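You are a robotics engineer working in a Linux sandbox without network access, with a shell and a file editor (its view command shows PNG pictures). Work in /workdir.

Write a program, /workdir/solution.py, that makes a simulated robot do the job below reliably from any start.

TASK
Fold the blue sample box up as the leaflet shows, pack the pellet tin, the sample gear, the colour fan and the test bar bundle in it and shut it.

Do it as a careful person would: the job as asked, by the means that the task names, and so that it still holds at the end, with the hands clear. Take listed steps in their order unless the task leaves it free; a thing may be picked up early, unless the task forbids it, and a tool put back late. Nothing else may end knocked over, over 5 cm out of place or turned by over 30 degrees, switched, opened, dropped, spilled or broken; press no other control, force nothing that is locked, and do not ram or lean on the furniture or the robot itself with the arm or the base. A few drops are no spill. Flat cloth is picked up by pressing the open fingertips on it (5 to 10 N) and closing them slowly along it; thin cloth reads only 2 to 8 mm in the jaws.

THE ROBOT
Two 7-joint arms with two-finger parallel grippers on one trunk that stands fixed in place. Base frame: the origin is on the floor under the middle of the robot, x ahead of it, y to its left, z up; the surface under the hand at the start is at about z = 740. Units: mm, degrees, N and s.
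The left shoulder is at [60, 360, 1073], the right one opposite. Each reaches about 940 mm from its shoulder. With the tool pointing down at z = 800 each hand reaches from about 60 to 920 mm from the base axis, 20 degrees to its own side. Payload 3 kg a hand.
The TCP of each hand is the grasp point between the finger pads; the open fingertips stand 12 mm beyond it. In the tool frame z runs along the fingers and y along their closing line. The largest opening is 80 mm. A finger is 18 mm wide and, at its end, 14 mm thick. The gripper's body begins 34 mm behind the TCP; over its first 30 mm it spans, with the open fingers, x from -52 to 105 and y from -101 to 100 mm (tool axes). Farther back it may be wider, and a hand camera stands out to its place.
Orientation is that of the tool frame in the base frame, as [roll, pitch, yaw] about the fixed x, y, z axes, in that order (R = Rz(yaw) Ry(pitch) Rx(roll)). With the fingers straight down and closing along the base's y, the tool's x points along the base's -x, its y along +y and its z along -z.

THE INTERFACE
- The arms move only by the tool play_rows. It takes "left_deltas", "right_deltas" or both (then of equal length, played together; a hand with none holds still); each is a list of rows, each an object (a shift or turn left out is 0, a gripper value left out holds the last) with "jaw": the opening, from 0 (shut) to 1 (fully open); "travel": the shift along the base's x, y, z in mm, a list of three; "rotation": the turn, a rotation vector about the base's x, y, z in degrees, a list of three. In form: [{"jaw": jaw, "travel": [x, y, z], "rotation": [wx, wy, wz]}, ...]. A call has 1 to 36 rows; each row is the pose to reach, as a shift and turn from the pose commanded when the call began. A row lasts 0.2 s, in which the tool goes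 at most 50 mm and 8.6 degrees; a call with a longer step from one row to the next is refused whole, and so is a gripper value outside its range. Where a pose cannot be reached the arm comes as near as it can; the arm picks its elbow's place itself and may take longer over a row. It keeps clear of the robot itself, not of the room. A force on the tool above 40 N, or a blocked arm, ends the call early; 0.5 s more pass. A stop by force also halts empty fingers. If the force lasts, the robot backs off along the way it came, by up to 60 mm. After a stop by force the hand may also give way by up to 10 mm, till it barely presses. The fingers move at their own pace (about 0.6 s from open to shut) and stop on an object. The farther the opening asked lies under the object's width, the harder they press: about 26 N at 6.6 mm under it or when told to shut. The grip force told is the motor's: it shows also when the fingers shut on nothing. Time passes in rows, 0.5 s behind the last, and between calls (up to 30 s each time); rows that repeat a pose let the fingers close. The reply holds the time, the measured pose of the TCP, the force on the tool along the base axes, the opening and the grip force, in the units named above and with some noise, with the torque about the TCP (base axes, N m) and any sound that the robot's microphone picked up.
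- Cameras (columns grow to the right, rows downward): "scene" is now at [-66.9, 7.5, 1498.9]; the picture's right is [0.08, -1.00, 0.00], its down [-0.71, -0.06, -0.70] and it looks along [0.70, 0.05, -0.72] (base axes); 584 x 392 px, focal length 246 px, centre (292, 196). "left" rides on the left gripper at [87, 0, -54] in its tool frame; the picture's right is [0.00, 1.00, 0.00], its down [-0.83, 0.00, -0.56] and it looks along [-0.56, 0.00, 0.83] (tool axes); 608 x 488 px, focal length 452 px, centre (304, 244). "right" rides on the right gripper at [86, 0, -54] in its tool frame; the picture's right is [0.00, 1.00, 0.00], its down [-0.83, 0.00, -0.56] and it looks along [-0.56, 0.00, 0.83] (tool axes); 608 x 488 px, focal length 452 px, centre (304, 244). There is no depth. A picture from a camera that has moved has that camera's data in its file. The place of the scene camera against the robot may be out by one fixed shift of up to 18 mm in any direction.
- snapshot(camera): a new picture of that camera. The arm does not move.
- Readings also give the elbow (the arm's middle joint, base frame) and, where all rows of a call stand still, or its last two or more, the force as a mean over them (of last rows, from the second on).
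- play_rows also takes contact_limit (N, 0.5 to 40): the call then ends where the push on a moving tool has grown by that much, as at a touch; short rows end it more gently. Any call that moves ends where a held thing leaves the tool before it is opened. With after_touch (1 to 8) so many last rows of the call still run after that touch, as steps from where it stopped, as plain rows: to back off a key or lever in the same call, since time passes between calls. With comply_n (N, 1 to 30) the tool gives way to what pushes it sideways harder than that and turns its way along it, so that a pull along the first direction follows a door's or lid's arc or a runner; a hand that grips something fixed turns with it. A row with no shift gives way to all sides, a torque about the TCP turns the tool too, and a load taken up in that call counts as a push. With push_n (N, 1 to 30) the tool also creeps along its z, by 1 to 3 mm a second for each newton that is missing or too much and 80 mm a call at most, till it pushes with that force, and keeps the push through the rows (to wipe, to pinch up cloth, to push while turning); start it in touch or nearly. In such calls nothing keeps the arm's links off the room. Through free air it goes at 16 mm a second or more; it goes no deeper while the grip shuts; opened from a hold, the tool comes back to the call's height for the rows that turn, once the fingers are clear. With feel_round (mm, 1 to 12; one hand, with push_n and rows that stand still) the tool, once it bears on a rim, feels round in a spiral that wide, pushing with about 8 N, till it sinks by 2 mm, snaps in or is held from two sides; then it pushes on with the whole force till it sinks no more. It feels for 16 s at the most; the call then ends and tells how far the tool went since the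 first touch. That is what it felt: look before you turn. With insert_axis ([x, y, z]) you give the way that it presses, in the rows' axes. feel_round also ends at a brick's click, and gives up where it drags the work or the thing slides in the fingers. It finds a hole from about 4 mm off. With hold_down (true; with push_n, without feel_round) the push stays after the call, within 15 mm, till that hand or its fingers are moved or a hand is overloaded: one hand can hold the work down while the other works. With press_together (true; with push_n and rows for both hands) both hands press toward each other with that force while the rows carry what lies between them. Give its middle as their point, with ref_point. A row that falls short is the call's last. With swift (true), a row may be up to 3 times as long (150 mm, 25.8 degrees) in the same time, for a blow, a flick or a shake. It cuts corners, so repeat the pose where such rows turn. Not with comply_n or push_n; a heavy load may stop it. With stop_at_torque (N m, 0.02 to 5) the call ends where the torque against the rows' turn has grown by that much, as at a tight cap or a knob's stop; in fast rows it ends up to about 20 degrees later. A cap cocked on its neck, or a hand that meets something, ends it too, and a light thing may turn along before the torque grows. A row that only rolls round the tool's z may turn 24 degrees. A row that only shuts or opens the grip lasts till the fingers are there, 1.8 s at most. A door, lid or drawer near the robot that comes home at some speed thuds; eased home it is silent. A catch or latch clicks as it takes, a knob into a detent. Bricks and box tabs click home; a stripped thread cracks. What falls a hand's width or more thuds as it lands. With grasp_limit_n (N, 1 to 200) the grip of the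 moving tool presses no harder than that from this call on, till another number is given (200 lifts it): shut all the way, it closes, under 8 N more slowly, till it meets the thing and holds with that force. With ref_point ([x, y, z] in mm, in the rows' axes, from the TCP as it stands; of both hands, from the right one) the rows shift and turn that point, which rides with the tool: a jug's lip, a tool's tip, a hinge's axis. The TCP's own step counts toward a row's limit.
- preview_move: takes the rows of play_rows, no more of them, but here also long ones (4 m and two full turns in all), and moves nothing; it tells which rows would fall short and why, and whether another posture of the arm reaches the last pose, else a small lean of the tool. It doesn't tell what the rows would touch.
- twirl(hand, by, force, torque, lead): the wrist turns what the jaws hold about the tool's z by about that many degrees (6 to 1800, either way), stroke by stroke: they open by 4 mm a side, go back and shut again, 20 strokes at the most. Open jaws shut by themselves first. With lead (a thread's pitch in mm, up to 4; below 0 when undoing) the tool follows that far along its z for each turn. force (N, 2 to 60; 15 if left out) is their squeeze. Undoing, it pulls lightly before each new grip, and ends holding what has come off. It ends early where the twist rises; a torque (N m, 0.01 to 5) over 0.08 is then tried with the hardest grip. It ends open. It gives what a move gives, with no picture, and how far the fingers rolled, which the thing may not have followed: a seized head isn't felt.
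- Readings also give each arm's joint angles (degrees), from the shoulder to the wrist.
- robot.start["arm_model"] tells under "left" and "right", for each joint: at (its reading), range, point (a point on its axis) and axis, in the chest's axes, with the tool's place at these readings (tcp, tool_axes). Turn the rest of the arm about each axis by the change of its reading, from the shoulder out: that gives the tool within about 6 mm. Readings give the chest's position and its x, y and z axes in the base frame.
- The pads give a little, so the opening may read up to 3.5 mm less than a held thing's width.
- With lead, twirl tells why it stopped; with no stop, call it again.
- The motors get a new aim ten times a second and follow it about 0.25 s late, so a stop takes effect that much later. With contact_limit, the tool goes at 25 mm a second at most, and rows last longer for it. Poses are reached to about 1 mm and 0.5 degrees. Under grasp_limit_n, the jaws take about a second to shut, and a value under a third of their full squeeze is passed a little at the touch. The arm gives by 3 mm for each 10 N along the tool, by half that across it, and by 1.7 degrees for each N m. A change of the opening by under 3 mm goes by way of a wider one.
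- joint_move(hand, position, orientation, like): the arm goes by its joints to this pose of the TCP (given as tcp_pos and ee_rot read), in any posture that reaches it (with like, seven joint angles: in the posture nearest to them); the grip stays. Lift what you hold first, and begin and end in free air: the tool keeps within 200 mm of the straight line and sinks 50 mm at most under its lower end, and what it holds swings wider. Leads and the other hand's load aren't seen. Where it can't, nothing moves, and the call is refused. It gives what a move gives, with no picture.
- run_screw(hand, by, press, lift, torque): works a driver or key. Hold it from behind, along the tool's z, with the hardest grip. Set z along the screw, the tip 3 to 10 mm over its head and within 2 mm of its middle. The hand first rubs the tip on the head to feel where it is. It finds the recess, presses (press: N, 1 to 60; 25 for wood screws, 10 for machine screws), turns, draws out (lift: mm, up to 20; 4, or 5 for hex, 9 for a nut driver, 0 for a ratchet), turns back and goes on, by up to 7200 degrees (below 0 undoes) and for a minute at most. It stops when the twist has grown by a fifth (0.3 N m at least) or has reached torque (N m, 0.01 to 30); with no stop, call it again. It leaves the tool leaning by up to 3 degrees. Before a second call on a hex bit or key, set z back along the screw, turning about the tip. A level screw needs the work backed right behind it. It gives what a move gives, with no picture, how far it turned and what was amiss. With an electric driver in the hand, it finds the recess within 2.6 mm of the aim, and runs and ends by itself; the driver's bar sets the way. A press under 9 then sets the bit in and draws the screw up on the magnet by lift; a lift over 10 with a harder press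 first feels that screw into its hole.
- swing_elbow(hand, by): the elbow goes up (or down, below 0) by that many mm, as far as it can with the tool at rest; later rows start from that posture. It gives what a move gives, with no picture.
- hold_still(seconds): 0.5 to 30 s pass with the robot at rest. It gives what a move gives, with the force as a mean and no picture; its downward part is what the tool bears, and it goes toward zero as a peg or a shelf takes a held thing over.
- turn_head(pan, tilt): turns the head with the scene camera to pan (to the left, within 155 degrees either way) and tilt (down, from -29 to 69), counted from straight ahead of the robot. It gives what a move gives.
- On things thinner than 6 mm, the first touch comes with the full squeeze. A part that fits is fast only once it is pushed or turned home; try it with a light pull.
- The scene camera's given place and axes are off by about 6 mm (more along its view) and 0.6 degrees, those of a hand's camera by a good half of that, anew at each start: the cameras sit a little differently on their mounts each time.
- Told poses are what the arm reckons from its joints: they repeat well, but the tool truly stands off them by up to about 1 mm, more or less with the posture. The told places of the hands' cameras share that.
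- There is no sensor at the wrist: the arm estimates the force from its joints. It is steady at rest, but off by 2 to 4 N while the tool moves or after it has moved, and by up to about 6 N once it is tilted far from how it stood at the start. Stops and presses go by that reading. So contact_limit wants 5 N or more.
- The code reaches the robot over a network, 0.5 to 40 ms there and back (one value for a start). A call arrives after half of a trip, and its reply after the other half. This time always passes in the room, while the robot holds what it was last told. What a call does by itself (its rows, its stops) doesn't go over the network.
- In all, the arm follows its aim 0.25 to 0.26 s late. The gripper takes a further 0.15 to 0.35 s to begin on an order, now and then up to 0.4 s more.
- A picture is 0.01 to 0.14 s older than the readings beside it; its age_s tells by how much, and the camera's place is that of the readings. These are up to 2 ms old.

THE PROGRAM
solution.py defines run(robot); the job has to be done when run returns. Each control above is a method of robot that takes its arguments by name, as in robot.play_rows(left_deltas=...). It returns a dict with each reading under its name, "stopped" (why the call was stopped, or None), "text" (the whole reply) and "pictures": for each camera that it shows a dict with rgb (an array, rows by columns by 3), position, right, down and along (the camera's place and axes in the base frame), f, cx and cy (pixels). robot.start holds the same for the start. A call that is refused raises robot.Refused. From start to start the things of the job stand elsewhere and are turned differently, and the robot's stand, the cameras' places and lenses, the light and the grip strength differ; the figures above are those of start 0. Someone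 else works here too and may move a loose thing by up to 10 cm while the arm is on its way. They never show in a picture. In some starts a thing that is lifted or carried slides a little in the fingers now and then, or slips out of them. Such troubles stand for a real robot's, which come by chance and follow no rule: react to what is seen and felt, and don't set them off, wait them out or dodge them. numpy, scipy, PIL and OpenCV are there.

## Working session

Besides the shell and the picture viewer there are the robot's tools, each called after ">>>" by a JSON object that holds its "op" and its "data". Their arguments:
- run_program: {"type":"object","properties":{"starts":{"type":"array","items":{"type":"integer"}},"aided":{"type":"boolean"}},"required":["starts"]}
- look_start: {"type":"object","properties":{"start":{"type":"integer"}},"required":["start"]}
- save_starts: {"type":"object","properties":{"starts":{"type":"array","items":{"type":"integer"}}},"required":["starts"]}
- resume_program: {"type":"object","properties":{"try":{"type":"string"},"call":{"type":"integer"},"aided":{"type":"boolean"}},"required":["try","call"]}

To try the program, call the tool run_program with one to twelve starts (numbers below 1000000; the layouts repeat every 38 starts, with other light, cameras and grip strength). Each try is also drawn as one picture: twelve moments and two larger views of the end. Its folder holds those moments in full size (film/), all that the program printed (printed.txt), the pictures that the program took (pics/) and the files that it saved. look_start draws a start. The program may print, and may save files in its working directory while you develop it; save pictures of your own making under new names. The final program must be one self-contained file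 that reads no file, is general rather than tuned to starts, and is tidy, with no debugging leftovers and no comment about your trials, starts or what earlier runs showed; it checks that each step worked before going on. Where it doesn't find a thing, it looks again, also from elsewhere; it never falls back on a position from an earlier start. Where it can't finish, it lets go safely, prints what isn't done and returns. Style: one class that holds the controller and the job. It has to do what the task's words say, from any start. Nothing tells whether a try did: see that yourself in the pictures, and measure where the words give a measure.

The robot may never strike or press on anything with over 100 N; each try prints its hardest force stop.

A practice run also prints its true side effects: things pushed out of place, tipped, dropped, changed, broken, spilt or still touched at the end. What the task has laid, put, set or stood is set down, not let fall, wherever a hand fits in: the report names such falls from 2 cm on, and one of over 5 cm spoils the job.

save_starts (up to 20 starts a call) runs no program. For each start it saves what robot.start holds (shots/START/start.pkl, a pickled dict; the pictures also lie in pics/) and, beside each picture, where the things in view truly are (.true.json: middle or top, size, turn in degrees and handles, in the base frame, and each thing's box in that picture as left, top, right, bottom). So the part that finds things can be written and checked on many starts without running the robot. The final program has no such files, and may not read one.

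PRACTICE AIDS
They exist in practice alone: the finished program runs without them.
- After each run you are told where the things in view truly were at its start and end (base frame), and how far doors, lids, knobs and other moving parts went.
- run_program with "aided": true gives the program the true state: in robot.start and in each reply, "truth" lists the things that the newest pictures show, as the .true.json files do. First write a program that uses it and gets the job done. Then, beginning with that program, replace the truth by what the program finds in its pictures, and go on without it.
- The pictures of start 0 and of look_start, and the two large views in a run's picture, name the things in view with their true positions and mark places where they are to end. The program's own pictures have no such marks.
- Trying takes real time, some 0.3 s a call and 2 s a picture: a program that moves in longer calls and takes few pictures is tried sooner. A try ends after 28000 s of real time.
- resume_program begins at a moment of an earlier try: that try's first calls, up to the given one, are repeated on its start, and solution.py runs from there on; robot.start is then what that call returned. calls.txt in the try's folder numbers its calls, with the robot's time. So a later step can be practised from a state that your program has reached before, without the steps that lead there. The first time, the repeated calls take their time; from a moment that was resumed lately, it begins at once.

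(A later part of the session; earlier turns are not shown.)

```bash
cd /workdir && cat src/d_vision.py src/f_look.py dev.py b.sh sum.sh
```

```text
    # Seeing the box

    def develop(self, camera, picture):
        """A picture with its colours balanced on the grey table, and with the blue card marked."""
        rgb = cv2.GaussianBlur(picture["rgb"].astype(np.float32), (0, 0), 0.6) + 1
        grey = rgb[(rgb.min(2) > 0.68 * rgb.max(2)) & (rgb.min(2) > 70) & (rgb.max(2) < 250)]
        if len(grey) > 0.1 * rgb[..., 0].size:
            self.white[camera] = np.median(grey / grey.mean(1, keepdims=True), axis=0)
        rgb /= self.white[camera]
        red, green, blue = cv2.split(cv2.GaussianBlur(rgb, (0, 0), 0.7))
        card = np.clip(((blue - red) / (blue + red + 12) - 0.08) / 0.14, 0, 1)
        card *= np.clip(((green - red) / (np.abs(blue - red) + 1) - 0.15) / 0.1, 0, 1)
        axes = np.array([picture["right"], picture["down"], picture["along"]]).T
        return dict(picture, camera=camera, rgb=rgb, card=card, axes=axes, pale=rgb[..., 0] - 0.5 * rgb[..., 2])

    def project(self, view, points):
        mount = self.mounts[view["camera"]]
        seen = ((points - view["position"]) @ view["axes"] - mount[:3]) @ turn(*mount[3:])
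        return seen[..., :2] / np.maximum(seen[..., 2:], 20) * view["f"] + [view["cx"] - 0.5, view["cy"] - 0.5]

    def silhouette(self, view, faces):
        mask = np.zeros(view["card"].shape, np.uint8)
        for corners in faces.values():
            pixels = self.project(view, placed(corners, self.pose)).reshape(-1, 2)
            cv2.fillConvexPoly(mask, cv2.convexHull(np.int32(16 * pixels)), 1, cv2.LINE_8, 4)
        return mask

    def rim(self, view, reach):
        """Pairs points on the box's expected outline with the nearest card edge in the picture.

        Gives for each its weights on the corners, its normal and the edge's offset, and the share found.
        """
        faces = shape(self.angles)
        corners = placed(np.concatenate([f.reshape(-1, 3) for f in faces.values()]), self.pose)
        pixels, unit = self.project(view, corners), np.eye(len(corners))
        weights, normals, first = [], [], 0
        for count in (f.shape[1] for f in faces.values()):
            middle = pixels[first:first + count].mean(0)
            for ends in first + np.c_[np.arange(count), np.roll(np.arange(count), -1)]:
                run = pixels[ends[1]] - pixels[ends[0]]
                length = np.linalg.norm(run) + 1e-6
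                normal = np.array([run[1], -run[0]]) / length
                normal *= np.sign(normal @ (pixels[ends[0]] - middle))
                ends = ends + count * ((pixels[ends + count] - pixels[ends]).sum(0) @ normal > 0)
                parts = np.linspace(0, 1, 2 + min(int(length / 7), 24))[1:-1, None]
                weights.append((1 - parts) * unit[ends[0]] + parts * unit[ends[1]])
                normals.append(np.tile(normal, (len(parts), 1)))
            first += 2 * count
        weights, normals = np.concatenate(weights), np.concatenate(normals)
        points, steps = weights @ pixels, np.arange(-reach - 3, reach + 3.1, 0.25)
        lines = points[:, None] + steps[:, None] * normals[:, None]
        free = ~sample(self.silhouette(view, faces), lines[:, steps > 1.6]).any(1)
        free &= ((lines > 1) & (lines < np.array(view["card"].shape[::-1]) - 2)).all((1, 2))
        if view["camera"] in HANDS:
            free &= (points[:, 1] < 0.74 * len(view["card"])) | (np.abs(points[:, 0] - view["cx"]) < 0.27 * view["f"])
        pale, card = sample(view["pale"], lines), sample(view["card"], lines)
        rise = cv2.GaussianBlur(pale[:, 16:-8] - pale[:, 8:-16], (9, 1), 2)
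        rise *= (np.maximum(card[:, :-24], card[:, 6:-18]) > 0.3) & (card[:, 24:] < 0.3) & (pale[:, 24:] > 24)
        best = rise.argmax(1)
        found = free & (rise.max(1) > 12) & (best > 0) & (best < rise.shape[1] - 1)
        offsets = (points * normals).sum(1) + steps[12 + best]
        return weights[found], normals[found], offsets[found], (found.sum() + 5) / (free.sum() + 8)

    def fit(self, views, creases=(), calibrate=False, reaches=(16, 8, 4, 3)):
        """Refines the box's pose, these crease angles and, if asked, the cameras' mounts on the card's outline."""
        cameras = CAMERAS if calibrate else ()
        doubt = np.ravel([np.repeat([6.0, 0.5] if camera == "scene" else [2.5, 0.3], 3) for camera in cameras])
        expected = np.array([self.angles[name] for name in creases])

        def misfit(values, rims):
            self.pose, angles, mounts = np.split(values, [3, 3 + len(creases)])
            self.angles.update(zip(creases, angles))
            self.mounts.update(zip(cameras, mounts.reshape(-1, 6)))
            corners = placed(np.concatenate([f.reshape(-1, 3) for f in shape(self.angles).values()]), self.pose)
            off = np.concatenate([(weights @ self.project(view, corners) * normals).sum(1) - offsets
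                                  for view, (weights, normals, offsets, _) in zip(views, rims)])
            return np.r_[np.sign(off) * np.sqrt(np.log1p((off / slack) ** 2)), (angles - expected) / 8, mounts / doubt]

        for reach in reaches:
            slack = reach / 4
            rims = [self.rim(view, reach / 2 if view["camera"] == "scene" else reach) for view in views]
            start = np.concatenate([self.pose, [self.angles[n] for n in creases], *[self.mounts[c] for c in cameras]])
            misfit(least_squares(misfit, start, args=(rims,), method="lm", ftol=1e-4).x, rims)
        return min(self.rim(view, 2.5)[3] for view in views if view["camera"] != "scene")

    def scan(self, views, creases, choices):
        """Of these choices for the creases' angles, takes the one that covers the blue in the pictures best."""
        def cover(choice):
            faces = shape({**self.angles, **dict(zip(creases, np.atleast_1d(choice)))})
            return sum((view["card"][self.silhouette(view, faces) > 0] - 0.5).sum() for view in views)

        now = [self.angles[name] for name in creases]
        best = max(choices, key=lambda choice: cover(choice) - np.abs(np.subtract(choice, now)).max())
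        self.angles.update(zip(creases, np.atleast_1d(best)))

    # Looking

    def shoot(self, *cameras):
        return [self.develop(camera, self.robot.snapshot(camera=camera)["pictures"][camera]) for camera in cameras]

    def note_items(self, views, everywhere=False):
        """Updates the places of the samples that these pictures show; gives their names."""
        seen = set()
        for name, view in product(ITEMS, views):
            if name in self.items and self.packed(name):
                continue
            if name not in seen and (everywhere or name in self.items):
                found = self.detect(view, name, *((self.table.mean(0), 700) if everywhere else (self.items[name], 150)))
                if found is not None:
                    self.items[name] = found
                    seen.add(name)
        return seen

    def survey(self):
        """Finds the table, the leaflet, the blank and the samples, and calibrates the cameras on the blank."""
        for pan, tilt in ((5, 48), (20, 45), (-15, 45)):
            self.stand_by(*HANDS)
            self.reading = self.robot.turn_head(pan=pan, tilt=tilt)
            views = self.shoot(*CAMERAS)
            self.mounts = {camera: np.zeros(6) for camera in CAMERAS}
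            self.pose = np.array([600 * cos(pan), 600 * sin(pan), 0])
            self.search_box(views[-1], 280, 50)
            if self.fit(views, calibrate=True) < 0.5:
                continue
            self.home()
            if self.fit(views + self.shoot(*HANDS), calibrate=True, reaches=(24, 12, 6, 3, 3)) < 0.5:
                continue
            self.find_table(views[-1])
            if self.find_leaflet(views):
                break
        else:
            raise RuntimeError("the blank and the leaflet weren't found")
        foot = placed(LEAFLET, self.leaflet)[:, 0].min()
        self.workplace = np.array([max(min(555, foot - 250), self.table[0, 0] + 115), 10, 3])
        for name in set(ITEMS) - self.note_items(views, everywhere=True):
            self.seek(name)

    def seek(self, name):
        """Looks for a sample over the whole table, from one place after another."""
        self.items.pop(name, None)
        self.stand_by(*HANDS)
        for x, y, z in ((390, 360, 478), (330, 220, 380), (330, 520, 380), (620, 480, 380), (620, 220, 380)):
            self.move({hand: [(within([x, y * SIDE[hand], TABLE + z], self.pose),)] for hand in HANDS}, dwell=1)
            if name in self.note_items(self.shoot(*CAMERAS), everywhere=True):
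                return self.stand_by(*HANDS)
        raise RuntimeError(f"the {name} wasn't found")

    def look(self, *changed):
        """Measures the box's pose and creases from above, searching widely for the creases just worked on."""
        self.home()
        for again in (False, True):
            views = self.shoot(*CAMERAS)
            if again:
                self.search_box(views[-1], 150, 35)
            self.fit(views, reaches=(24, 12, 6))
            for name in changed:
                if name == "front wall":
                    loose = product(range(0, 91, 10), range(0, 91, 30), range(0, 91, 15))
                    self.scan(views, ROLLED, [LOCKED, *loose])
                elif name == "lid":
                    self.scan(views, ("back wall", "lid"), product(range(0, 91, 10), range(0, 96, 6)))
                else:
                    self.scan(views, (name,), range(0, 112, 3))
            creases = [name for name, angle in self.angles.items() if angle > 3 or name in changed]
            if self.fit(views, creases, reaches=(10, 5, 3)) > 0.5:
                self.note_items(views)
                return views
        raise RuntimeError("the box doesn't look as expected")



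import time, traceback, pickle, glob, builtins
np.set_printoptions(precision=1,suppress=True,linewidth=200)
_f=open('log.txt','w')
def print(*a):
    _f.write(' '.join(str(x) for x in a)+'\n'); _f.flush()
SH={'left side':'NS','right side':'FS','left front ear':'NFE','right front ear':'FFE','left back ear':'NBE','right back ear':'FBE','front wall':'FW','wall top':'WT','inner wall':'IW','back wall':'BW','lid':'LID','lid flap':'FL','left lid wing':'NW','right lid wing':'FWi'}
MY={k:k.replace('left','near').replace('right','far').replace('lid ','') for k in SH}
PIV={'left side':(-91.5,0),'right side':(91.5,0),'front wall':(0,-86.5),'back wall':(0,86.5)}
def f1(v): return ','.join(f'{x:.1f}' for x in v)
def f0(v): return ','.join(f'{x:.0f}' for x in v)
HB=np.array([(-9,9,-62,62,0,46)]+BODY,float)
HP=np.concatenate([np.stack(np.meshgrid(*[np.linspace(b[2*i],b[2*i+1],int((b[2*i+1]-b[2*i])/20)+2) for i in range(3)]),-1).reshape(-1,3) for b in HB])
def handgap(a,b):
    if np.linalg.norm(a[0]-b[0])>350: return 99
    W=a[0]+(HP*[1,1,-1]+[0,0,12])@a[1].T
    P=((W-b[0])@b[1]-[0,0,12])*[1,1,-1]
    return np.linalg.norm(np.maximum(np.maximum(HB[None,:,0::2]-P[:,None],P[:,None]-HB[None,:,1::2]),0),axis=2).min()
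class Spy:
    def __init__(s,robot,d): s.r=robot; s.d=d; s.start=robot.start; s.Refused=robot.Refused; s.n=0
    def __getattr__(s,name):
        def call(**k):
            r=getattr(s.r,name)(**k); s.n+=1; d=s.d
            if 'truth' in r:
                d._now={t['name'].replace('blue sample box ',''):t for t in r['truth']}; d._K.update(d._now)
            if name=='snapshot': d._pics[k['camera']]=r['pictures'][k['camera']]
            if name=='joint_move': print('   joint_move',k['hand'],d.reading[k['hand']+'_joint angles'],r[k['hand']+'_joint angles'])
            for l in r['text'].split('\n'):
                if not l.startswith(('t:','left_','right_','chest','head','left joints','right joints','stops so')) and name!='snapshot': print('  >',s.n,l[:170])
            return r
        return call
class Dev(BoxPacker):
    def __init__(s,robot):
        s._K={};s._now={};s._pics={};s._old={};s._kept=[];s._nl=0
        super().__init__(Spy(robot,s))
    def play(s,rows,**k):
        n=max([len(r) for r in rows.values()]+[0])
        g=[handgap(*[rows[h][i] if h in rows else s.aim[h] for h in HANDS]) for i in range(n-1,-1,-3)]
        if g and min(g)<8: print('  !!handgap',round(min(g)))
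        return super().play(rows,**k)
    def tpose(s):
        T=s._now
        if 'blue sample box' not in T: return None
        b=T['blue sample box']; A=[(0,0)];B=[b['centre'][:2]]
        for k,p in PIV.items():
            if k in T: A.append(p);B.append(T[k]['pivot'][:2])
        a=np.radians(b['yaw']);ev=np.array([-np.sin(a),np.cos(a)])
        for k in('lid','lid flap','inner wall','wall top'):
            if k in T:
                for w in('pivot','centre'): B.append(T[k][w][:2]);A.append((0,(np.array(B[-1])-B[0])@ev))
        if len(A)<3: return np.r_[B[0],b['yaw']]
        A=np.array(A,float);B=np.array(B);a0=A-A.mean(0);b0=B-B.mean(0)
        yaw=np.degrees(np.arctan2((a0[:,0]*b0[:,1]-a0[:,1]*b0[:,0]).sum(),(a0*b0).sum()))
        return np.r_[B.mean(0)-turn(z=yaw)[:2,:2]@A.mean(0),yaw]
    def off(s):
        p=s.tpose()
        if p is None: return ''
        t=s._now['blue sample box']['tilt']
        return 'box '+f1([*within([*p[:2],0],s.pose)[:2],p[2]-s.pose[2]])+(f' tilt{t}' if t>1 else '')
    def move(s,ways,*a,**k):
        if not ways: return
        try: return super().move(ways,*a,**k)
        finally:
            ch=[]
            for n,v in SH.items():
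                if n in s._now and abs(s._now[n]['now']-s._old.get(n,0))>1.5: s._old[n]=s._now[n]['now']; ch.append(f"{v}={s._old[n]:.0f}")
            print(f"    {s.robot.n} {s.reading['t']:.0f}s",*[f"{h[0]}[{f1(s.tip(h))}]F[{f0(s.reading[h+'_force']@turn(z=s.pose[2]))}]g{s.reading[h+'_gripper_width']:.0f}" for h in ways],s.off(),*ch)
    def feel_table(s,*a):
        r=super().feel_table(*a); print('  table',round(r,1)); return r
    def feel_edge(s,*a):
        r=super().feel_edge(*a); print('  edge',round(r,1),s.off()); return r
    def state(s): return pickle.dumps({k:v for k,v in s.__dict__.items() if k not in('robot','reading') and k[0]!='_'})
    def shoot(s,*cams):
        s._pics={}; st=s.state(); r=super().shoot(*cams)
        pickle.dump(dict(pics=s._pics,truth=dict(s._K),tpose=s.tpose(),state=st,changed=s.__dict__.get('_changed'),by=traceback.extract_stack()[-2].name),open(f'shot{s.robot.n:03d}.pkl','wb')); return r
    def look(s,*changed):
        s._changed=changed; t=time.process_time()
        try: return super().look(*changed)
        finally:
            print(f"LOOK {s.robot.n} {s.reading['t']:.0f}s",*changed,f1(s.pose),s.off(),f'q{s._q:.2f}',*[f"{v}={s.angles[MY[n]]:.0f}"+(f"/{s._K[n]['now']:.0f}" if n in s._K else '') for n,v in SH.items() if abs(s.angles[MY[n]])>1.5 or abs(s._K.get(n,{}).get('now',0))>1.5])
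            s._kept.append((s.robot.n,s.reading['t'],np.r_[s.reading['left_tcp_pos'],s.reading['right_tcp_pos']],s.state())); pickle.dump(s._kept,open('state2.pkl','wb'))
    def fit(s,*a,**k):
        s._q=super().fit(*a,**k); return s._q
    def survey(s):
        if s.reading['t']>1:
            P=np.r_[s.reading['left_tcp_pos'],s.reading['right_tcp_pos']]
            for f in sorted(glob.glob('/workdir/runs/*/state2.pkl'))[::-1]:
                for n,t,p,st in pickle.load(open(f,'rb'))[::-1]:
                    if abs(t-s.reading['t'])<1.5 and np.abs(p-P).max()<1.0:
                        s.__dict__.update(pickle.loads(st)); s.robot.n=n-3; print('state from',f,t); return s.look()
            raise RuntimeError('no state')
        super().survey(); print('SURVEY',f1(s.pose),s.off(),f'q{s._q:.2f}','table',f0(s.table.ravel()),'leaflet',f0(s.leaflet),'work',f0(s.workplace),*[n[-4:]+f'({f0(p)})' for n,p in s.items.items()],*[f1(m) for m in s.mounts.values()])
    def item(s,tag,n): print(tag,s.robot.n,n,f0(s.spot(n)[:2]) if n in s.items else None,'true',f0(within(s._K[n]['centre'],s.pose)) if n in s._K else '')
    def pick(s,n):
        r=super().pick(n); s.item(f"PICK {r[0]} g{s.reading[r[0]+'_gripper_width']:.1f} lean{np.degrees(np.arccos(min(1,-r[1][2,2]))):.0f}",n); return r
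    def carry(s,h,n,*a):
        try: return super().carry(h,n,*a)
        finally: s.item('PUT',n)
def run(robot):
    try: Dev(robot).work()
    except Exception: print(traceback.format_exc()[-900:])
cd /workdir; cat src/*.py > final.py; cat final.py dev.py $1 > solution.py; python -m pyflakes final.py 2>/dev/null; python -c "import solution" && rm -f log.txt
for d in /workdir/runs/$1*; do echo "== $d"; grep -v '^    ' $d/log.txt | grep -vE "${2:-^zzz}" | cut -c1-${3:-230}; done; date
```

```bash
cd /workdir && cat src/g_items.py src/e_room.py
```

```text
    # Handling the samples

    def spot(self, name):
        return within([*self.items[name][:2], TABLE], self.pose)

    def packed(self, name):
        return self.angles["front wall"] > 80 and (np.abs(self.spot(name)[:2]) < [82, 76]).all()

    def obstacles(self, but):
        """Points on the box, the leaflet and the other samples."""
        points = [within(placed(LEAFLET, self.leaflet), self.pose)]
        for corners in shape(self.angles).values():
            for low, high in zip(corners[0, :-1], corners[0, 1:]):
                points.append(np.linspace(low, high, 2 + int(np.linalg.norm(high - low) / 12)))
            points.append(np.linspace(corners[0, 0], corners[0, -1], 14))
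        for name in self.items.keys() - {but}:
            length, width, _ = ITEMS[name]
            outline = [(length * cos(a) / 1.8, max(width, 20) * sin(a) / 1.8, 19) for a in range(0, 360, 20)]
            points.append(within(placed(outline, self.items[name]), self.pose))
        return np.concatenate(points)

    @staticmethod
    def clearance(points, tip, axes, gap, load=None):
        """The distance of a hand, and of the sample in it, from the nearest of the points."""
        boxes = BODY + [(-9, 9, -gap / 2 - 15, gap / 2 + 15, 0, 22), (-12, 12, -gap / 2 - 24, gap / 2 + 24, 22, 45)]
        if load:
            boxes.append((-ITEMS[load][0] / 2, ITEMS[load][0] / 2, -gap / 2, gap / 2, -4, 15))
        boxes, local = np.array(boxes), ((points - tip) @ axes * [1, 1, -1])[:, None]
        return np.linalg.norm(np.maximum(boxes[:, ::2] - local, local - boxes[:, 1::2]).clip(0), axis=2).min()

    def overreach(self, hand, tip, axes):
        return max(0.0, np.linalg.norm(placed(tip - 220 * axes[:, 2], self.pose)[:2] - SHOULDER[hand]) - REACH)

    def wrist_yaw(self, hand, yaw):
        """This yaw or the opposite one, whichever suits the hand's wrist."""
        low = -90 - 45 * SIDE[hand] - self.pose[2]
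        return low + np.clip((yaw - low) % 180, 2, 178)

    def choose_grasp(self, name, hands):
        """The hand, tip, stance and gap that take the sample with most room and least lean."""
        length, width, _ = ITEMS[name]
        points, gap = self.obstacles(name), width + 22
        yaws = [self.items[name][2] - self.pose[2]] if length > 1.5 * width else range(0, 180, 15)
        grasps = []
        for hand, yaw, lean in product(hands, yaws, (0, 8, 16, 24)):
            toward = within([*SHOULDER[hand], TABLE], self.pose) - self.spot(name)
            yaw = self.wrist_yaw(hand, yaw)
            axes = stance(yaw, *lean * toward[:2] / np.linalg.norm(toward))
            tip = self.spot(name) + UP * (13 if self.packed(name) else 3.5 + np.abs(axes[2, :2]) @ [8.7, 14 + gap / 2])
            room = min(self.clearance(points, tip + rise * UP, axes, gap) for rise in (0, 40, 80))
            cost = (lean / 2 + tip[2] / 2 + self.overreach(hand, tip, axes) + np.linalg.norm(toward) / 30
                    + abs(yaw + 30 * SIDE[hand]) / 60 - 12 * np.sqrt(min(room, 20)))
            grasps.append((cost, hand, tip, axes, gap))
        return min(grasps, key=lambda grasp: grasp[0])[1:]

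    def pick(self, name):
        """Looks at the sample from close by until it lies where expected, then grips it."""
        hand, tip, axes, gap = self.choose_grasp(name, HANDS)
        self.stand_by(*(other for other in HANDS if other != hand))
        self.hop({hand: (tip + 190 * UP, axes, 80)}, 290)
        for attempt in range(5):
            found = self.detect(self.shoot(hand)[0], name, self.items[name], 150)
            if found is None:
                self.seek(name)
                raise RuntimeError(f"the {name} wasn't where it had been seen")
            self.items[name], before = found, (tip, axes)
            _, tip, axes, gap = self.choose_grasp(name, [hand])
            if attempt and np.linalg.norm(tip - before[0]) < 6 and np.abs(axes - before[1]).max() < 0.3:
                break
            self.hop({hand: (tip + 65 * UP, axes, 80)}, 190)
        self.go(hand, (tip + 45 * UP, axes, gap), (tip + 22 * UP,), speed=100)
        self.go(hand, (tip,), contact_limit=10)
        self.go(hand, (tip, axes, 0), dwell=2)
        if not -7 < self.reading[hand + "_gripper_width"] - ITEMS[name][1] < 9:
            self.let_go(hand)
            raise RuntimeError(f"the fingers missed the {name}")
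        return hand, axes

    def let_go(self, hand):
        self.carrier = None
        tip = self.tip(hand, True)
        self.go(hand, (tip, None, min(80, self.reading[hand + "_gripper_width"] + 14)), dwell=2)
        self.go(hand, (tip + 20 * UP,), (tip + 80 * UP,), speed=100)

    def carry(self, hand, name, axes, goal, goal_axes):
        """Takes the gripped sample to the goal by the lowest free way and sets it down there."""
        points, start, width = self.obstacles(name), self.tip(hand, True), ITEMS[name][1]
        swing = Rotation.from_matrix(goal_axes @ axes.T).as_rotvec(degrees=True)
        routes = [[start, (start + goal) / 2, goal]]
        routes += [[start, (u, max(start[1], 340), 0), (u, v, 0), (u - 60, v - 70, 0), goal]
                   for u, v in product((175, 208, 225), (130, 170))]
        ways = []
        for route in routes:
            way = []
            for leg, (here, there) in enumerate(zip(route, route[1:])):
                for part in np.linspace(0, 1, 2 + int(np.linalg.norm(np.subtract(there, here)) / 18)):
                    tip = (here + part * np.subtract(there, here)) * [1, 1, 0]
                    turned = turn(*swing * (1 if leg else part)) @ axes
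                    height = next((z for z in (22, 32, 48, 66, 85, 110, 140, 170, 200, 240)
                                   if self.clearance(points, tip + z * UP, turned, width, name) > 8), 290)
                    way.append((tip + height * UP, turned))
            ways.append(way)
        way = min(ways, key=lambda w: sum(tip[2] ** 2 + 2000 * self.overreach(hand, tip, a) for tip, a in w))
        heights = [tip[2] for tip, _ in way]
        way = [([*tip[:2], max(heights[max(0, i - 1):i + 2])], turned) for i, (tip, turned) in enumerate(way)]
        self.carrier = hand
        self.go(hand, *way, (goal + 8 * UP,), speed=110)
        if self.reading[hand + "_gripper_width"] < 0.6 * width:
            raise RuntimeError(f"the {name} slipped out of the fingers")
        with suppress(RuntimeError):
            self.go(hand, (goal,), contact_limit=10)
        self.let_go(hand)
        self.items[name] = np.r_[placed(goal, self.pose)[:2], np.degrees(np.arctan2(*self.aim[hand][1][1::-1, 0]))]
        found = self.detect(self.shoot(hand)[0], name, self.items[name], 100)
        if found is None:
            self.seek(name)
        else:
            self.items[name] = found

    def hindrance(self, places):
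        """How far samples at these places reach into the room needed to move the blank and to fold it."""
        def depth(pose, low, high):
            spots = within(np.c_[places, np.zeros(len(places))], pose)[:, :2]
            beyond = np.maximum(low - spots, spots - high)
            return 42 - np.linalg.norm(beyond.clip(0), axis=1) - beyond.max(1).clip(None, 0)

        poses = [self.pose] if self.staged() else np.linspace(self.pose, self.workplace, 6)
        return np.max([depth(pose, (-165, -225), (165, 370)) for pose in poses]
                      + [depth(poses[-1], (-30, -280), (70, 455))], axis=0)

    def park(self, name, hand, axes):
        """Sets the gripped sample down on a free part of the table, out of the way and in easy reach."""
        places = np.array(list(product(*(np.arange(low + 55, high - 55, 12) for low, high in self.table.T))))
        others = np.array([pose[:2] for other, pose in self.items.items() if other != name])
        leaflet = placed(LEAFLET[LEAFLET[:, 2] == 0], self.leaflet)[:, :2]
        faults = [self.hindrance(places) + 25, np.linalg.norm(places - SHOULDER[hand], axis=1) - REACH + 30,
                  110 - np.linalg.norm(places[:, None] - others, axis=2).min(1),
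                  130 - np.linalg.norm(places[:, None] - leaflet, axis=2).min(1),
                  (90 - np.minimum(places - self.table[0], self.table[1] - places).min(1)) / 4]
        place = places[np.argmin(12 * np.clip(faults, 0, None).sum(0) + np.hypot(*(places - self.items[name][:2]).T))]
        self.carry(hand, name, axes, within([*place, TABLE + self.tip(hand, True)[2] + 0.5], self.pose), axes)

    def in_the_way(self):
        return [name for name, pose in self.items.items()
                if not self.packed(name) and self.hindrance(pose[None, :2])[0] > 0]

    def make_room(self):
        for name in self.in_the_way():
            self.park(name, *self.pick(name))

    def pack(self, name):
        hand, axes = self.pick(name)
        if -axes[2, 2] < cos(4):
            self.park(name, hand, axes)
            hand, axes = self.pick(name)
        length, width, _ = ITEMS[name]
        yaw = 0 if length > 1.5 * width else -90 * SIDE[hand]
        self.carry(hand, name, axes, np.array([*BERTHS[name], 13.0]), stance(yaw))

    def search(self, views, points, weights, pose, span, swing):
        """The pose within span and swing at which points of positive weight fall on blue and the others don't."""
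        step = span / 16
        while step > 1:
            steps = np.arange(-span, span + 0.1, step)
            shifts, best = np.array(list(product(steps, steps, [0]))), []
            for yaw in pose[2] + np.arange(-swing, swing + 0.1, step / 4):
                spots = placed(points, (*pose[:2], yaw)) + shifts[:, None]
                scores = sum(sample(view["card"], self.project(view, spots)) @ weights for view in views)
                best.append((scores.max(), *(pose[:2] + shifts[scores.argmax(), :2]), yaw))
            pose, span, swing, step = np.array(max(best)[1:]), step, step / 4, step / 3
        return pose

    def search_box(self, view, span, swing):
        points = np.array(list(product(range(-180, 181, 18), range(-230, 390, 18), [3])))
        inside = sample(self.silhouette(view, shape(self.angles)), self.project(view, placed([points], self.pose)))
        self.pose = self.search([view], points, inside[0] - 0.4, self.pose, span, swing)

    def find_leaflet(self, views):
        """Finds the leaflet by its four dark drawings."""
        across, up = np.array(list(product(range(-200, 201, 12), range(18, 250, 12)))).T
        drawn = np.any([np.hypot((across - a) / wide, (up - b) / high) < 1 for a, b, wide, high in DRAWINGS], axis=0)
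        points = np.c_[up * sin(SLOPE), across, up * cos(SLOPE)]
        pose = self.search(views[-1:], points, drawn - 0.2, np.array([self.table[0, 0] + 450, 50, 0]), 300, 25)
        self.leaflet = self.search(views, points, drawn - 0.4, pose, 20, 0.5)
        return sample(views[-1]["card"], self.project(views[-1], placed([points[drawn]], self.leaflet))).mean() > 0.45

    def find_table(self, view):
        """Finds the light table top's bounds at its dark rim."""
        def edge(start, direction):
            way = np.arange(0, 1100, 3.0)[:, None] * direction + start
            band = way[:, None] + np.arange(-90, 91, 10)[:, None] * np.cross(direction, UP)
            red = np.median(sample(view["rgb"][..., 0], self.project(view, band)), axis=1)
            dark = np.argmax(red[15:] < 0.6 * red[:-15])
            return way[15 + dark]

        front = edge(np.array([self.pose[0] + 100, self.pose[1] - 300, TABLE]), np.array([-1, 0, 0]))[0]
        right, left = (edge(np.array([front + 150, self.pose[1] + away, TABLE]), np.array([0, np.sign(away), 0]))[1]
                       for away in (-240, 340))
        self.table = np.array([[front, right], [front + 700, left]])

    def detect(self, view, name, middle, span):
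        """The pose of a sample that lies on the table within span of middle, or None."""
        length, width, level = ITEMS[name]
        step = 1.0 if span < 200 else 2.0
        steps = np.arange(-span, span, step)
        ground = np.stack(np.meshgrid(middle[0] + steps, middle[1] + steps, [TABLE + level]), -1)[:, :, 0]
        leaflet = cv2.convexHull(np.int32(self.project(view, placed(LEAFLET, self.leaflet))))
        top = sample(cv2.fillConvexPoly(view["rgb"].copy(), leaflet, 0), self.project(view, ground))
        top *= ((ground[..., :2] > self.table[0] - 25) & (ground[..., :2] < self.table[1] + 25)).all(2)[..., None]

        def disc(outer, inner=0.0):
            radius = step * np.hypot(*np.mgrid[-int(outer / step):int(outer / step) + 1,
                                               -int(outer / step):int(outer / step) + 1])
            return np.uint8((radius <= outer) & (radius >= inner))

        if name == "sample gear":
            light = cv2.GaussianBlur(top.min(2), (0, 0), 1.5 / step)
            ring, brightest = cv2.erode(light, disc(17, 9)), cv2.dilate(top.max(2), disc(17, 9))
            hole = (ring - light) / (ring + 20) * (ring > 0.7 * brightest)
            return np.array([*ground.reshape(-1, 3)[hole.argmax(), :2], 0]) if hole.max() > 0.15 else None
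        red, green, blue = cv2.split(cv2.GaussianBlur(top, (0, 0), 1.2 / step) + 5)
        warm, yellowish = (red > 1.55 * green) & (red > 45), green - blue > 0.16 * (red - blue)
        mask = {"colour fan": (green > 1.35 * red) & (green > 1.2 * blue),
                "test bar bundle": warm & yellowish, "pellet tin": warm & ~yellowish}[name]
        mask = cv2.morphologyEx(np.uint8(mask), cv2.MORPH_OPEN, disc(3))
        peak = ground.reshape(-1, 3)[cv2.GaussianBlur(np.float32(mask), (0, 0), 0.4 * length / step).argmax()]
        spots = ground[mask > 0]
        spots = np.float32(spots - peak)[np.linalg.norm(spots - peak, axis=1) < 0.7 * length, :2]
        if len(spots) * step ** 2 < 0.25 * length * width:
            return None
        hull = cv2.moments(cv2.convexHull(np.ascontiguousarray(spots)))
        yaw = np.degrees(np.arctan2(2 * hull["mu11"], hull["mu20"] - hull["mu02"])) / 2
        if not 0.8 < np.ptp(spots @ [cos(yaw), sin(yaw)]) / length < 1.3:
            return None
        return np.array([peak[0] + hull["m10"] / hull["m00"], peak[1] + hull["m01"] / hull["m00"], yaw])
```

```bash
cd /workdir && awk '/LOOK 169/{f=1} f' runs/057_start0/log.txt | cut -c1-200; echo; grep -n "def front" -A45 steps.py | head -80
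```

```text
LOOK 169 355s far back ear near back ear 600.8,17.6,4.6 box -1.0,-0.5,-0.1 q0.78 NS=85/81 FS=82/79 NFE=84/90 FFE=91/90 NBE=88/91 FBE=88/92
    170 361s l[-20.0,46.4,15.3]F[-1,1,1]g0 r[50.1,-216.9,7.2]F[-1,-1,0]g0 box -0.9,-0.3,-0.1
    171 363s l[-20.3,45.6,8.4]F[-1,-0,11]g0 box -0.9,-0.3,-0.1
    172 364s l[-20.0,45.7,7.4]F[-2,0,21]g0 box -0.9,-0.3,-0.1
    173 365s r[49.7,-217.4,0.0]F[-4,-1,6]g0 box -0.9,0.2,-0.1
  table 0.0
    174 366s r[50.0,-216.4,1.6]F[-1,-1,-0]g0 box -0.9,0.2,-0.1
    175 368s r[50.1,-209.4,1.3]F[-1,-7,0]g0 box -0.8,0.2,0.0
  edge -0.4 box -0.8,0.2,0.0
    176 369s r[50.3,-209.3,1.3]F[-1,-8,1]g0 box -0.8,0.2,0.1
    177 372s r[50.4,-167.1,73.7]F[1,-5,4]g0 box -0.7,0.7,0.1 FW=31 WT=19 IW=14
    178 376s r[49.8,-80.4,70.8]F[1,-1,3]g0 box -0.6,0.7,0.2 FW=50 WT=86 IW=9
    179 378s r[49.6,-192.8,76.4]F[-1,1,1]g0 box -0.7,0.7,0.1 FW=22 WT=44 IW=1
    180 379s r[49.4,-183.0,36.9]F[0,0,-0]g0 box -0.7,0.7,0.1
    181 383s r[50.0,-88.2,48.1]F[1,-2,4]g42 box -0.7,0.7,0.1 NFE=103 FFE=106 FW=90 WT=68 IW=4
  !!handgap 5
    182 389s r[52.0,-69.5,48.4]F[-5,-7,25]g37 box 0.2,1.4,0.5 NS=86 FS=87 FFE=104 FW=91 WT=54 IW=50
  !!handgap 5
    183 391s r[50.0,-69.8,22.8]F[-1,1,3]g37 box 0.2,1.4,0.5 NS=89 FS=89 NFE=89 FFE=89 FW=88 WT=86 IW=56
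  !!handgap 7
    184 393s r[50.0,-73.8,15.3]F[-1,2,3]g30 box 0.2,1.4,0.5 WT=94 IW=61
    185 395s r[49.1,-76.1,15.2]F[-1,2,0]g24 box 0.1,1.1,0.2 WT=95 IW=65
    186 396s r[48.5,-77.6,16.1]F[-3,5,2]g21 box -0.4,0.2,-0.1 WT=93 IW=68
    187 398s r[48.1,-81.0,17.0]F[-2,6,-0]g17 box -0.5,-1.4,-0.4 WT=80 IW=87
    188 400s r[48.8,-80.9,16.8]F[-13,-1,24]g17 box -0.2,-1.5,-0.3 FW=90 WT=78 IW=90
    189 401s r[49.2,-82.7,17.6]F[-0,2,-1]g24 box -0.2,-1.5,-0.3 IW=87
    190 402s r[49.8,-83.4,79.6]F[-1,-1,0]g24 box -0.5,-1.4,-0.5 NS=85 FS=83 FW=51 WT=54 IW=48
    191 403s l[-19.4,44.3,9.4]F[-3,2,6]g0 box -0.5,-1.4,-0.5
    192 409s l[0.0,289.2,230.1]F[-2,0,1]g80 r[0.2,-149.6,230.0]F[-0,-0,-0]g80 box -0.4,-1.5,-0.5
LOOK 198 409s front wall 602.1,2.3,4.2 box -0.6,13.8,-0.1 q0.41 NS=89/85 FS=87/83 NFE=84/89 FFE=89/89 NBE=88/91 FBE=88/92 FW=66/51 WT=91/54 IW=75/48
Stopped: the box doesn't look as expected. Not done: locking the front wall, folding the far wing, folding the near wing, folding the flap, folding the back wall, packing the pellet tin, packing the s
    199 417s l[-185.5,373.3,478.1]F[-2,0,2]g80 r[-238.5,-346.0,477.6]F[-0,-1,-0]g80 box -1.1,13.8,-0.2

158:    def front(self):
159-        s = self
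160-        U = 50
161-        def at(d,z,gap,lean,lu,part):
162-            axes=stance(0,lu,-lean)
163-            return np.array([U,-86.5+d,z])-axes[:,1]*part, axes, gap
164-        def lead(d,z,gap,lean=0,lu=0): return at(d,z,gap,lean,lu,14+gap/2)
165-        def back(d,z,gap,lean=0,lu=0): return at(d,z,gap,lean,lu,-gap/2)
166-        def run(f,pts,**k): s.move({'right':[f(*p) for p in pts]},**k)
167-        s.hop({'right':lead(-113,5,0)})
168-        s.hold('left',-20,50,stance(0,12,22),0,(0,-2),20)
169-        run(lead,[(-113,-1.8,0)],speed=12,dwell=1)
170-        low=s.tip('right')[2]+0.5
171-        run(lead,[(-113,low+.2,0),(-113,low+.2,0),(-110,low,0),(-104.5,low,0)],speed=12)
172-        run(lead,[(-(104.5-a/25)*cos(a),(104.5-a/25)*sin(a)+low,0,a*.6) for a in (4,8,15,22,30,40,50)],speed=50)
173-        run(lead,((-51,86,0,33),(-35,88,0,38),(-18,86,0,43),(4,81,0,46),(18,78,0,36)),speed=40,dwell=5)
174-        run(lead,((5,98,0,36),(-50,110,0,36),(-95,85,0,36),(-85,45,0,36)),speed=120)
175-        run(lead,((-58,49,0,35),(-38,60,20,35),(-18,65,44,35),(-2,66,48,33),(10,65,48,32),(26,65,39,34)),speed=30)
176-        run(back,((-1.5,38,42,30),(-1.5,38,44,20),(-1.5,37,42,12),(-2,34,38,3)),speed=12)
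177-        for p in ((-2,22,36,0,3),(-2,14,30,0,3),(-2,15.5,24,1,3),(-2,17,18,2,3),(-1.5,19,9,3,3)):
178-            run(back,[p],speed=15,dwell=2)
179-        run(back,[(-1,5,9,0,3)],speed=12,dwell=1)
180-        s.log('PINCH')
181-        run(back,[(-8.6,18,24,0,5)],dwell=3)
182-        run(back,[(-8.6,80,24,0,5)])
183-    def ear(self, hand, side, end, angle, seconds):
184-        axes = stance(0, 0, 6 * end)
185-        hinge = np.array([side * 94.0, end * 83.3, 33.0])
186-        def at(a, r=45):
187-            along = np.array([-side * sin(a), end * cos(a), 0])
188-            push = np.array([-side * cos(a), -end * sin(a), 0])
189-            return hinge + r * along - 1.5 * push - self.corner(axes, push) * [1, 1, 0]
190-        self.hop({hand: (at(-25), axes, 0)})
191-        self.trace(hand, [at(a) for a in np.linspace(15, angle, 9)], speed=70)
192-        self.wait(seconds)
193-        self.trace(hand, [at(a) for a in (120, 90, 60)] + [at(60) + [0, 0, 45]], speed=120)
194-    def ears(self):
195-        self.frame()
196-        self.hop({"left": ([0, 215, 80], stance(), 80), "right": ([-120, -130, 80], stance(), 0)})
197-        self.hold("left", 0, 215, stance(), 80)
198-        for side in (-1, 1):
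199-            self.ear("right", side, -1, 155, 7)
200-        self.frame()
201-        self.hop({"left": ([120, 130, 80], stance(), 0), "right": ([0, -172, 80], stance(90, 0, -12), 80)})
202-        self.hold("right", 0, -172, stance(90, 0, -12), 80)
203-        for side in (1, -1):
```

```bash
cd /workdir; ls runs | tail -30; grep -l PINCH runs/*/log.txt
```

```text
032_start12
033_start12
034_start12
035_start12
036_start12
037_start12
038_start12
039_start12
040_start12
041_start12
042_start12
043_start12
044_start12
045_start12
046_start12
046_start6
047_start12
048_start12
049_start12
050_start12
051_start12
052_start12
053_start12
054_start12
055_start11
055_start15
055_start16
055_start5
056_start15
057_start0
runs/018_start12/log.txt
runs/020_start12/log.txt
runs/029_start12/log.txt
runs/031_start12/log.txt
runs/032_start12/log.txt
runs/046_start12/log.txt
```

```bash
cd /workdir && grep -B22 -A6 PINCH runs/046_start12/log.txt | cut -c1-220; ls runs/057_start0 runs/057_start0/film runs/057_start0/pics | head -120
```

```text
 170s l[-19.6,50.8,8.0]F[-0,-2,9]g0 box 5.2,0.3,-0.1 RS=86
 171s l[-19.9,50.6,6.6]F[-4,-0,17]g0 box 5.2,0.3,-0.1
 173s r[50.2,-213.6,0.5]F[-2,-1,5]g0 box 5.2,0.3,-0.1
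 175s r[50.0,-208.2,1.2]F[-0,-6,-0]g0 box 5.2,0.3,-0.1
 178s r[50.7,-166.7,74.7]F[-1,-5,3]g0 box 5.3,1.1,0.1 FW=32 WT=18 IW=14
 182s r[49.8,-80.2,70.6]F[-0,-5,3]g0 box 5.3,1.1,0.1 FW=50 WT=85 IW=9
 184s r[49.9,-182.5,37.3]F[-1,-2,2]g0 box 5.3,1.1,0.2 FW=23 WT=43 IW=1
 188s r[50.4,-88.3,48.7]F[-3,-4,5]g38 box 5.6,1.1,0.1 LS=82 LFE=103 FW=86 WT=74 IW=6
!!handgap 0
 193s r[50.4,-67.9,37.4]F[1,0,4]g39 box 5.6,1.1,0.1 LS=90 RS=90 LFE=90 FW=88 WT=97 IW=21
!!handgap 0
 195s r[49.9,-69.2,23.4]F[-0,3,3]g36 box 5.6,1.1,0.2 IW=42
!!handgap 0
 197s r[49.7,-72.7,14.6]F[-1,2,4]g30 box 5.6,1.2,0.2 FW=90 IW=56
!!handgap 0
 200s r[50.1,-76.8,16.3]F[0,4,-0]g25 box 5.7,0.3,-0.2 WT=89 IW=71
!!handgap 0
 203s r[49.7,-79.0,17.3]F[0,-1,0]g18 box 5.8,0.2,-0.4 LS=88 RS=88 WT=71 IW=102
!!handgap 0
 204s r[50.1,-82.1,18.2]F[3,1,0]g10 box 5.6,0.2,-0.4 IW=107
!!handgap 0
 206s r[52.0,-83.1,11.2]F[-2,-3,13]g10 box 5.6,0.2,-0.4 WT=81 IW=100 heard: click, click
PINCH 206s l[-18.8,50.8,6.4]F[-0,-1,22]g0 r[52.0,-83.1,11.2]F[-2,-3,13]g10 box 5.6,0.2,-0.4 LS=89 RS=89 LFE=90 RFE=90 LBE=91 RBE=91 FW=90 WT=81 IW=100 heard: click, click
!!handgap 0
 207s r[50.0,-82.4,18.6]F[1,1,-1]g24 box 5.2,0.1,-0.7
!!handgap 0
 208s r[49.8,-82.7,80.3]F[1,-1,-1]g24 box 5.2,0.1,-0.7
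FRONT 208s l[-18.8,50.8,6.4]F[-1,-0,22]g0 r[49.8,-82.7,80.3]F[1,-1,-1]g24 box 5.2,0.1,-0.7 LS=89 RS=89 LFE=90 RFE=90 LBE=91 RBE=91 FW=90 WT=81 IW=98
!!handgap 0
runs/057_start0:
calls.txt
film
film.png
log.txt
pics
printed.txt
shot005.pkl
shot010.pkl
shot013.pkl
shot015.pkl
shot023.pkl
shot026.pkl
shot028.pkl
shot036.pkl
shot039.pkl
shot041.pkl
shot049.pkl
shot052.pkl
shot054.pkl
shot062.pkl
shot068.pkl
shot079.pkl
shot082.pkl
shot103.pkl
shot116.pkl
shot136.pkl
shot152.pkl
shot169.pkl
shot195.pkl
shot198.pkl
solution.py
state2.pkl

runs/057_start0/film:
00_0s.png
01_26s.png
02_54s.png
03_77s.png
04_101s.png
05_125s.png
06_171s.png
07_206s.png
08_250s.png
09_307s.png
10_376s.png
11_417s.png

runs/057_start0/pics:
000_left.json
000_left.png
000_right.json
000_right.png
000_scene.json
000_scene.png
003_left.json
003_left.png
004_right.json
004_right.png
005_scene.json
005_scene.png
010_left.json
010_left.png
011_right.json
011_right.png
015_right.json
015_right.png
018_right.json
018_right.png
027_right.json
027_right.png
031_right.json
031_right.png
033_right.json
033_right.png
043_right.json
043_right.png
047_left.json
047_left.png
050_left.json
050_left.png
059_left.json
059_left.png
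063_left.json
063_left.png
066_left.json
066_left.png
076_left.json
076_left.png
081_left.json
081_left.png
082_right.json
082_right.png
083_scene.json
083_scene.png
094_left.json
094_left.png
095_right.json
095_right.png
096_scene.json
096_scene.png
097_left.json
097_left.png
098_right.json
098_right.png
099_scene.json
099_scene.png
123_left.json
123_left.png
124_right.json
124_right.png
125_scene.json
125_scene.png
138_left.json
138_left.png
139_right.json
139_right.png
140_scene.json
140_scene.png
161_left.json
```

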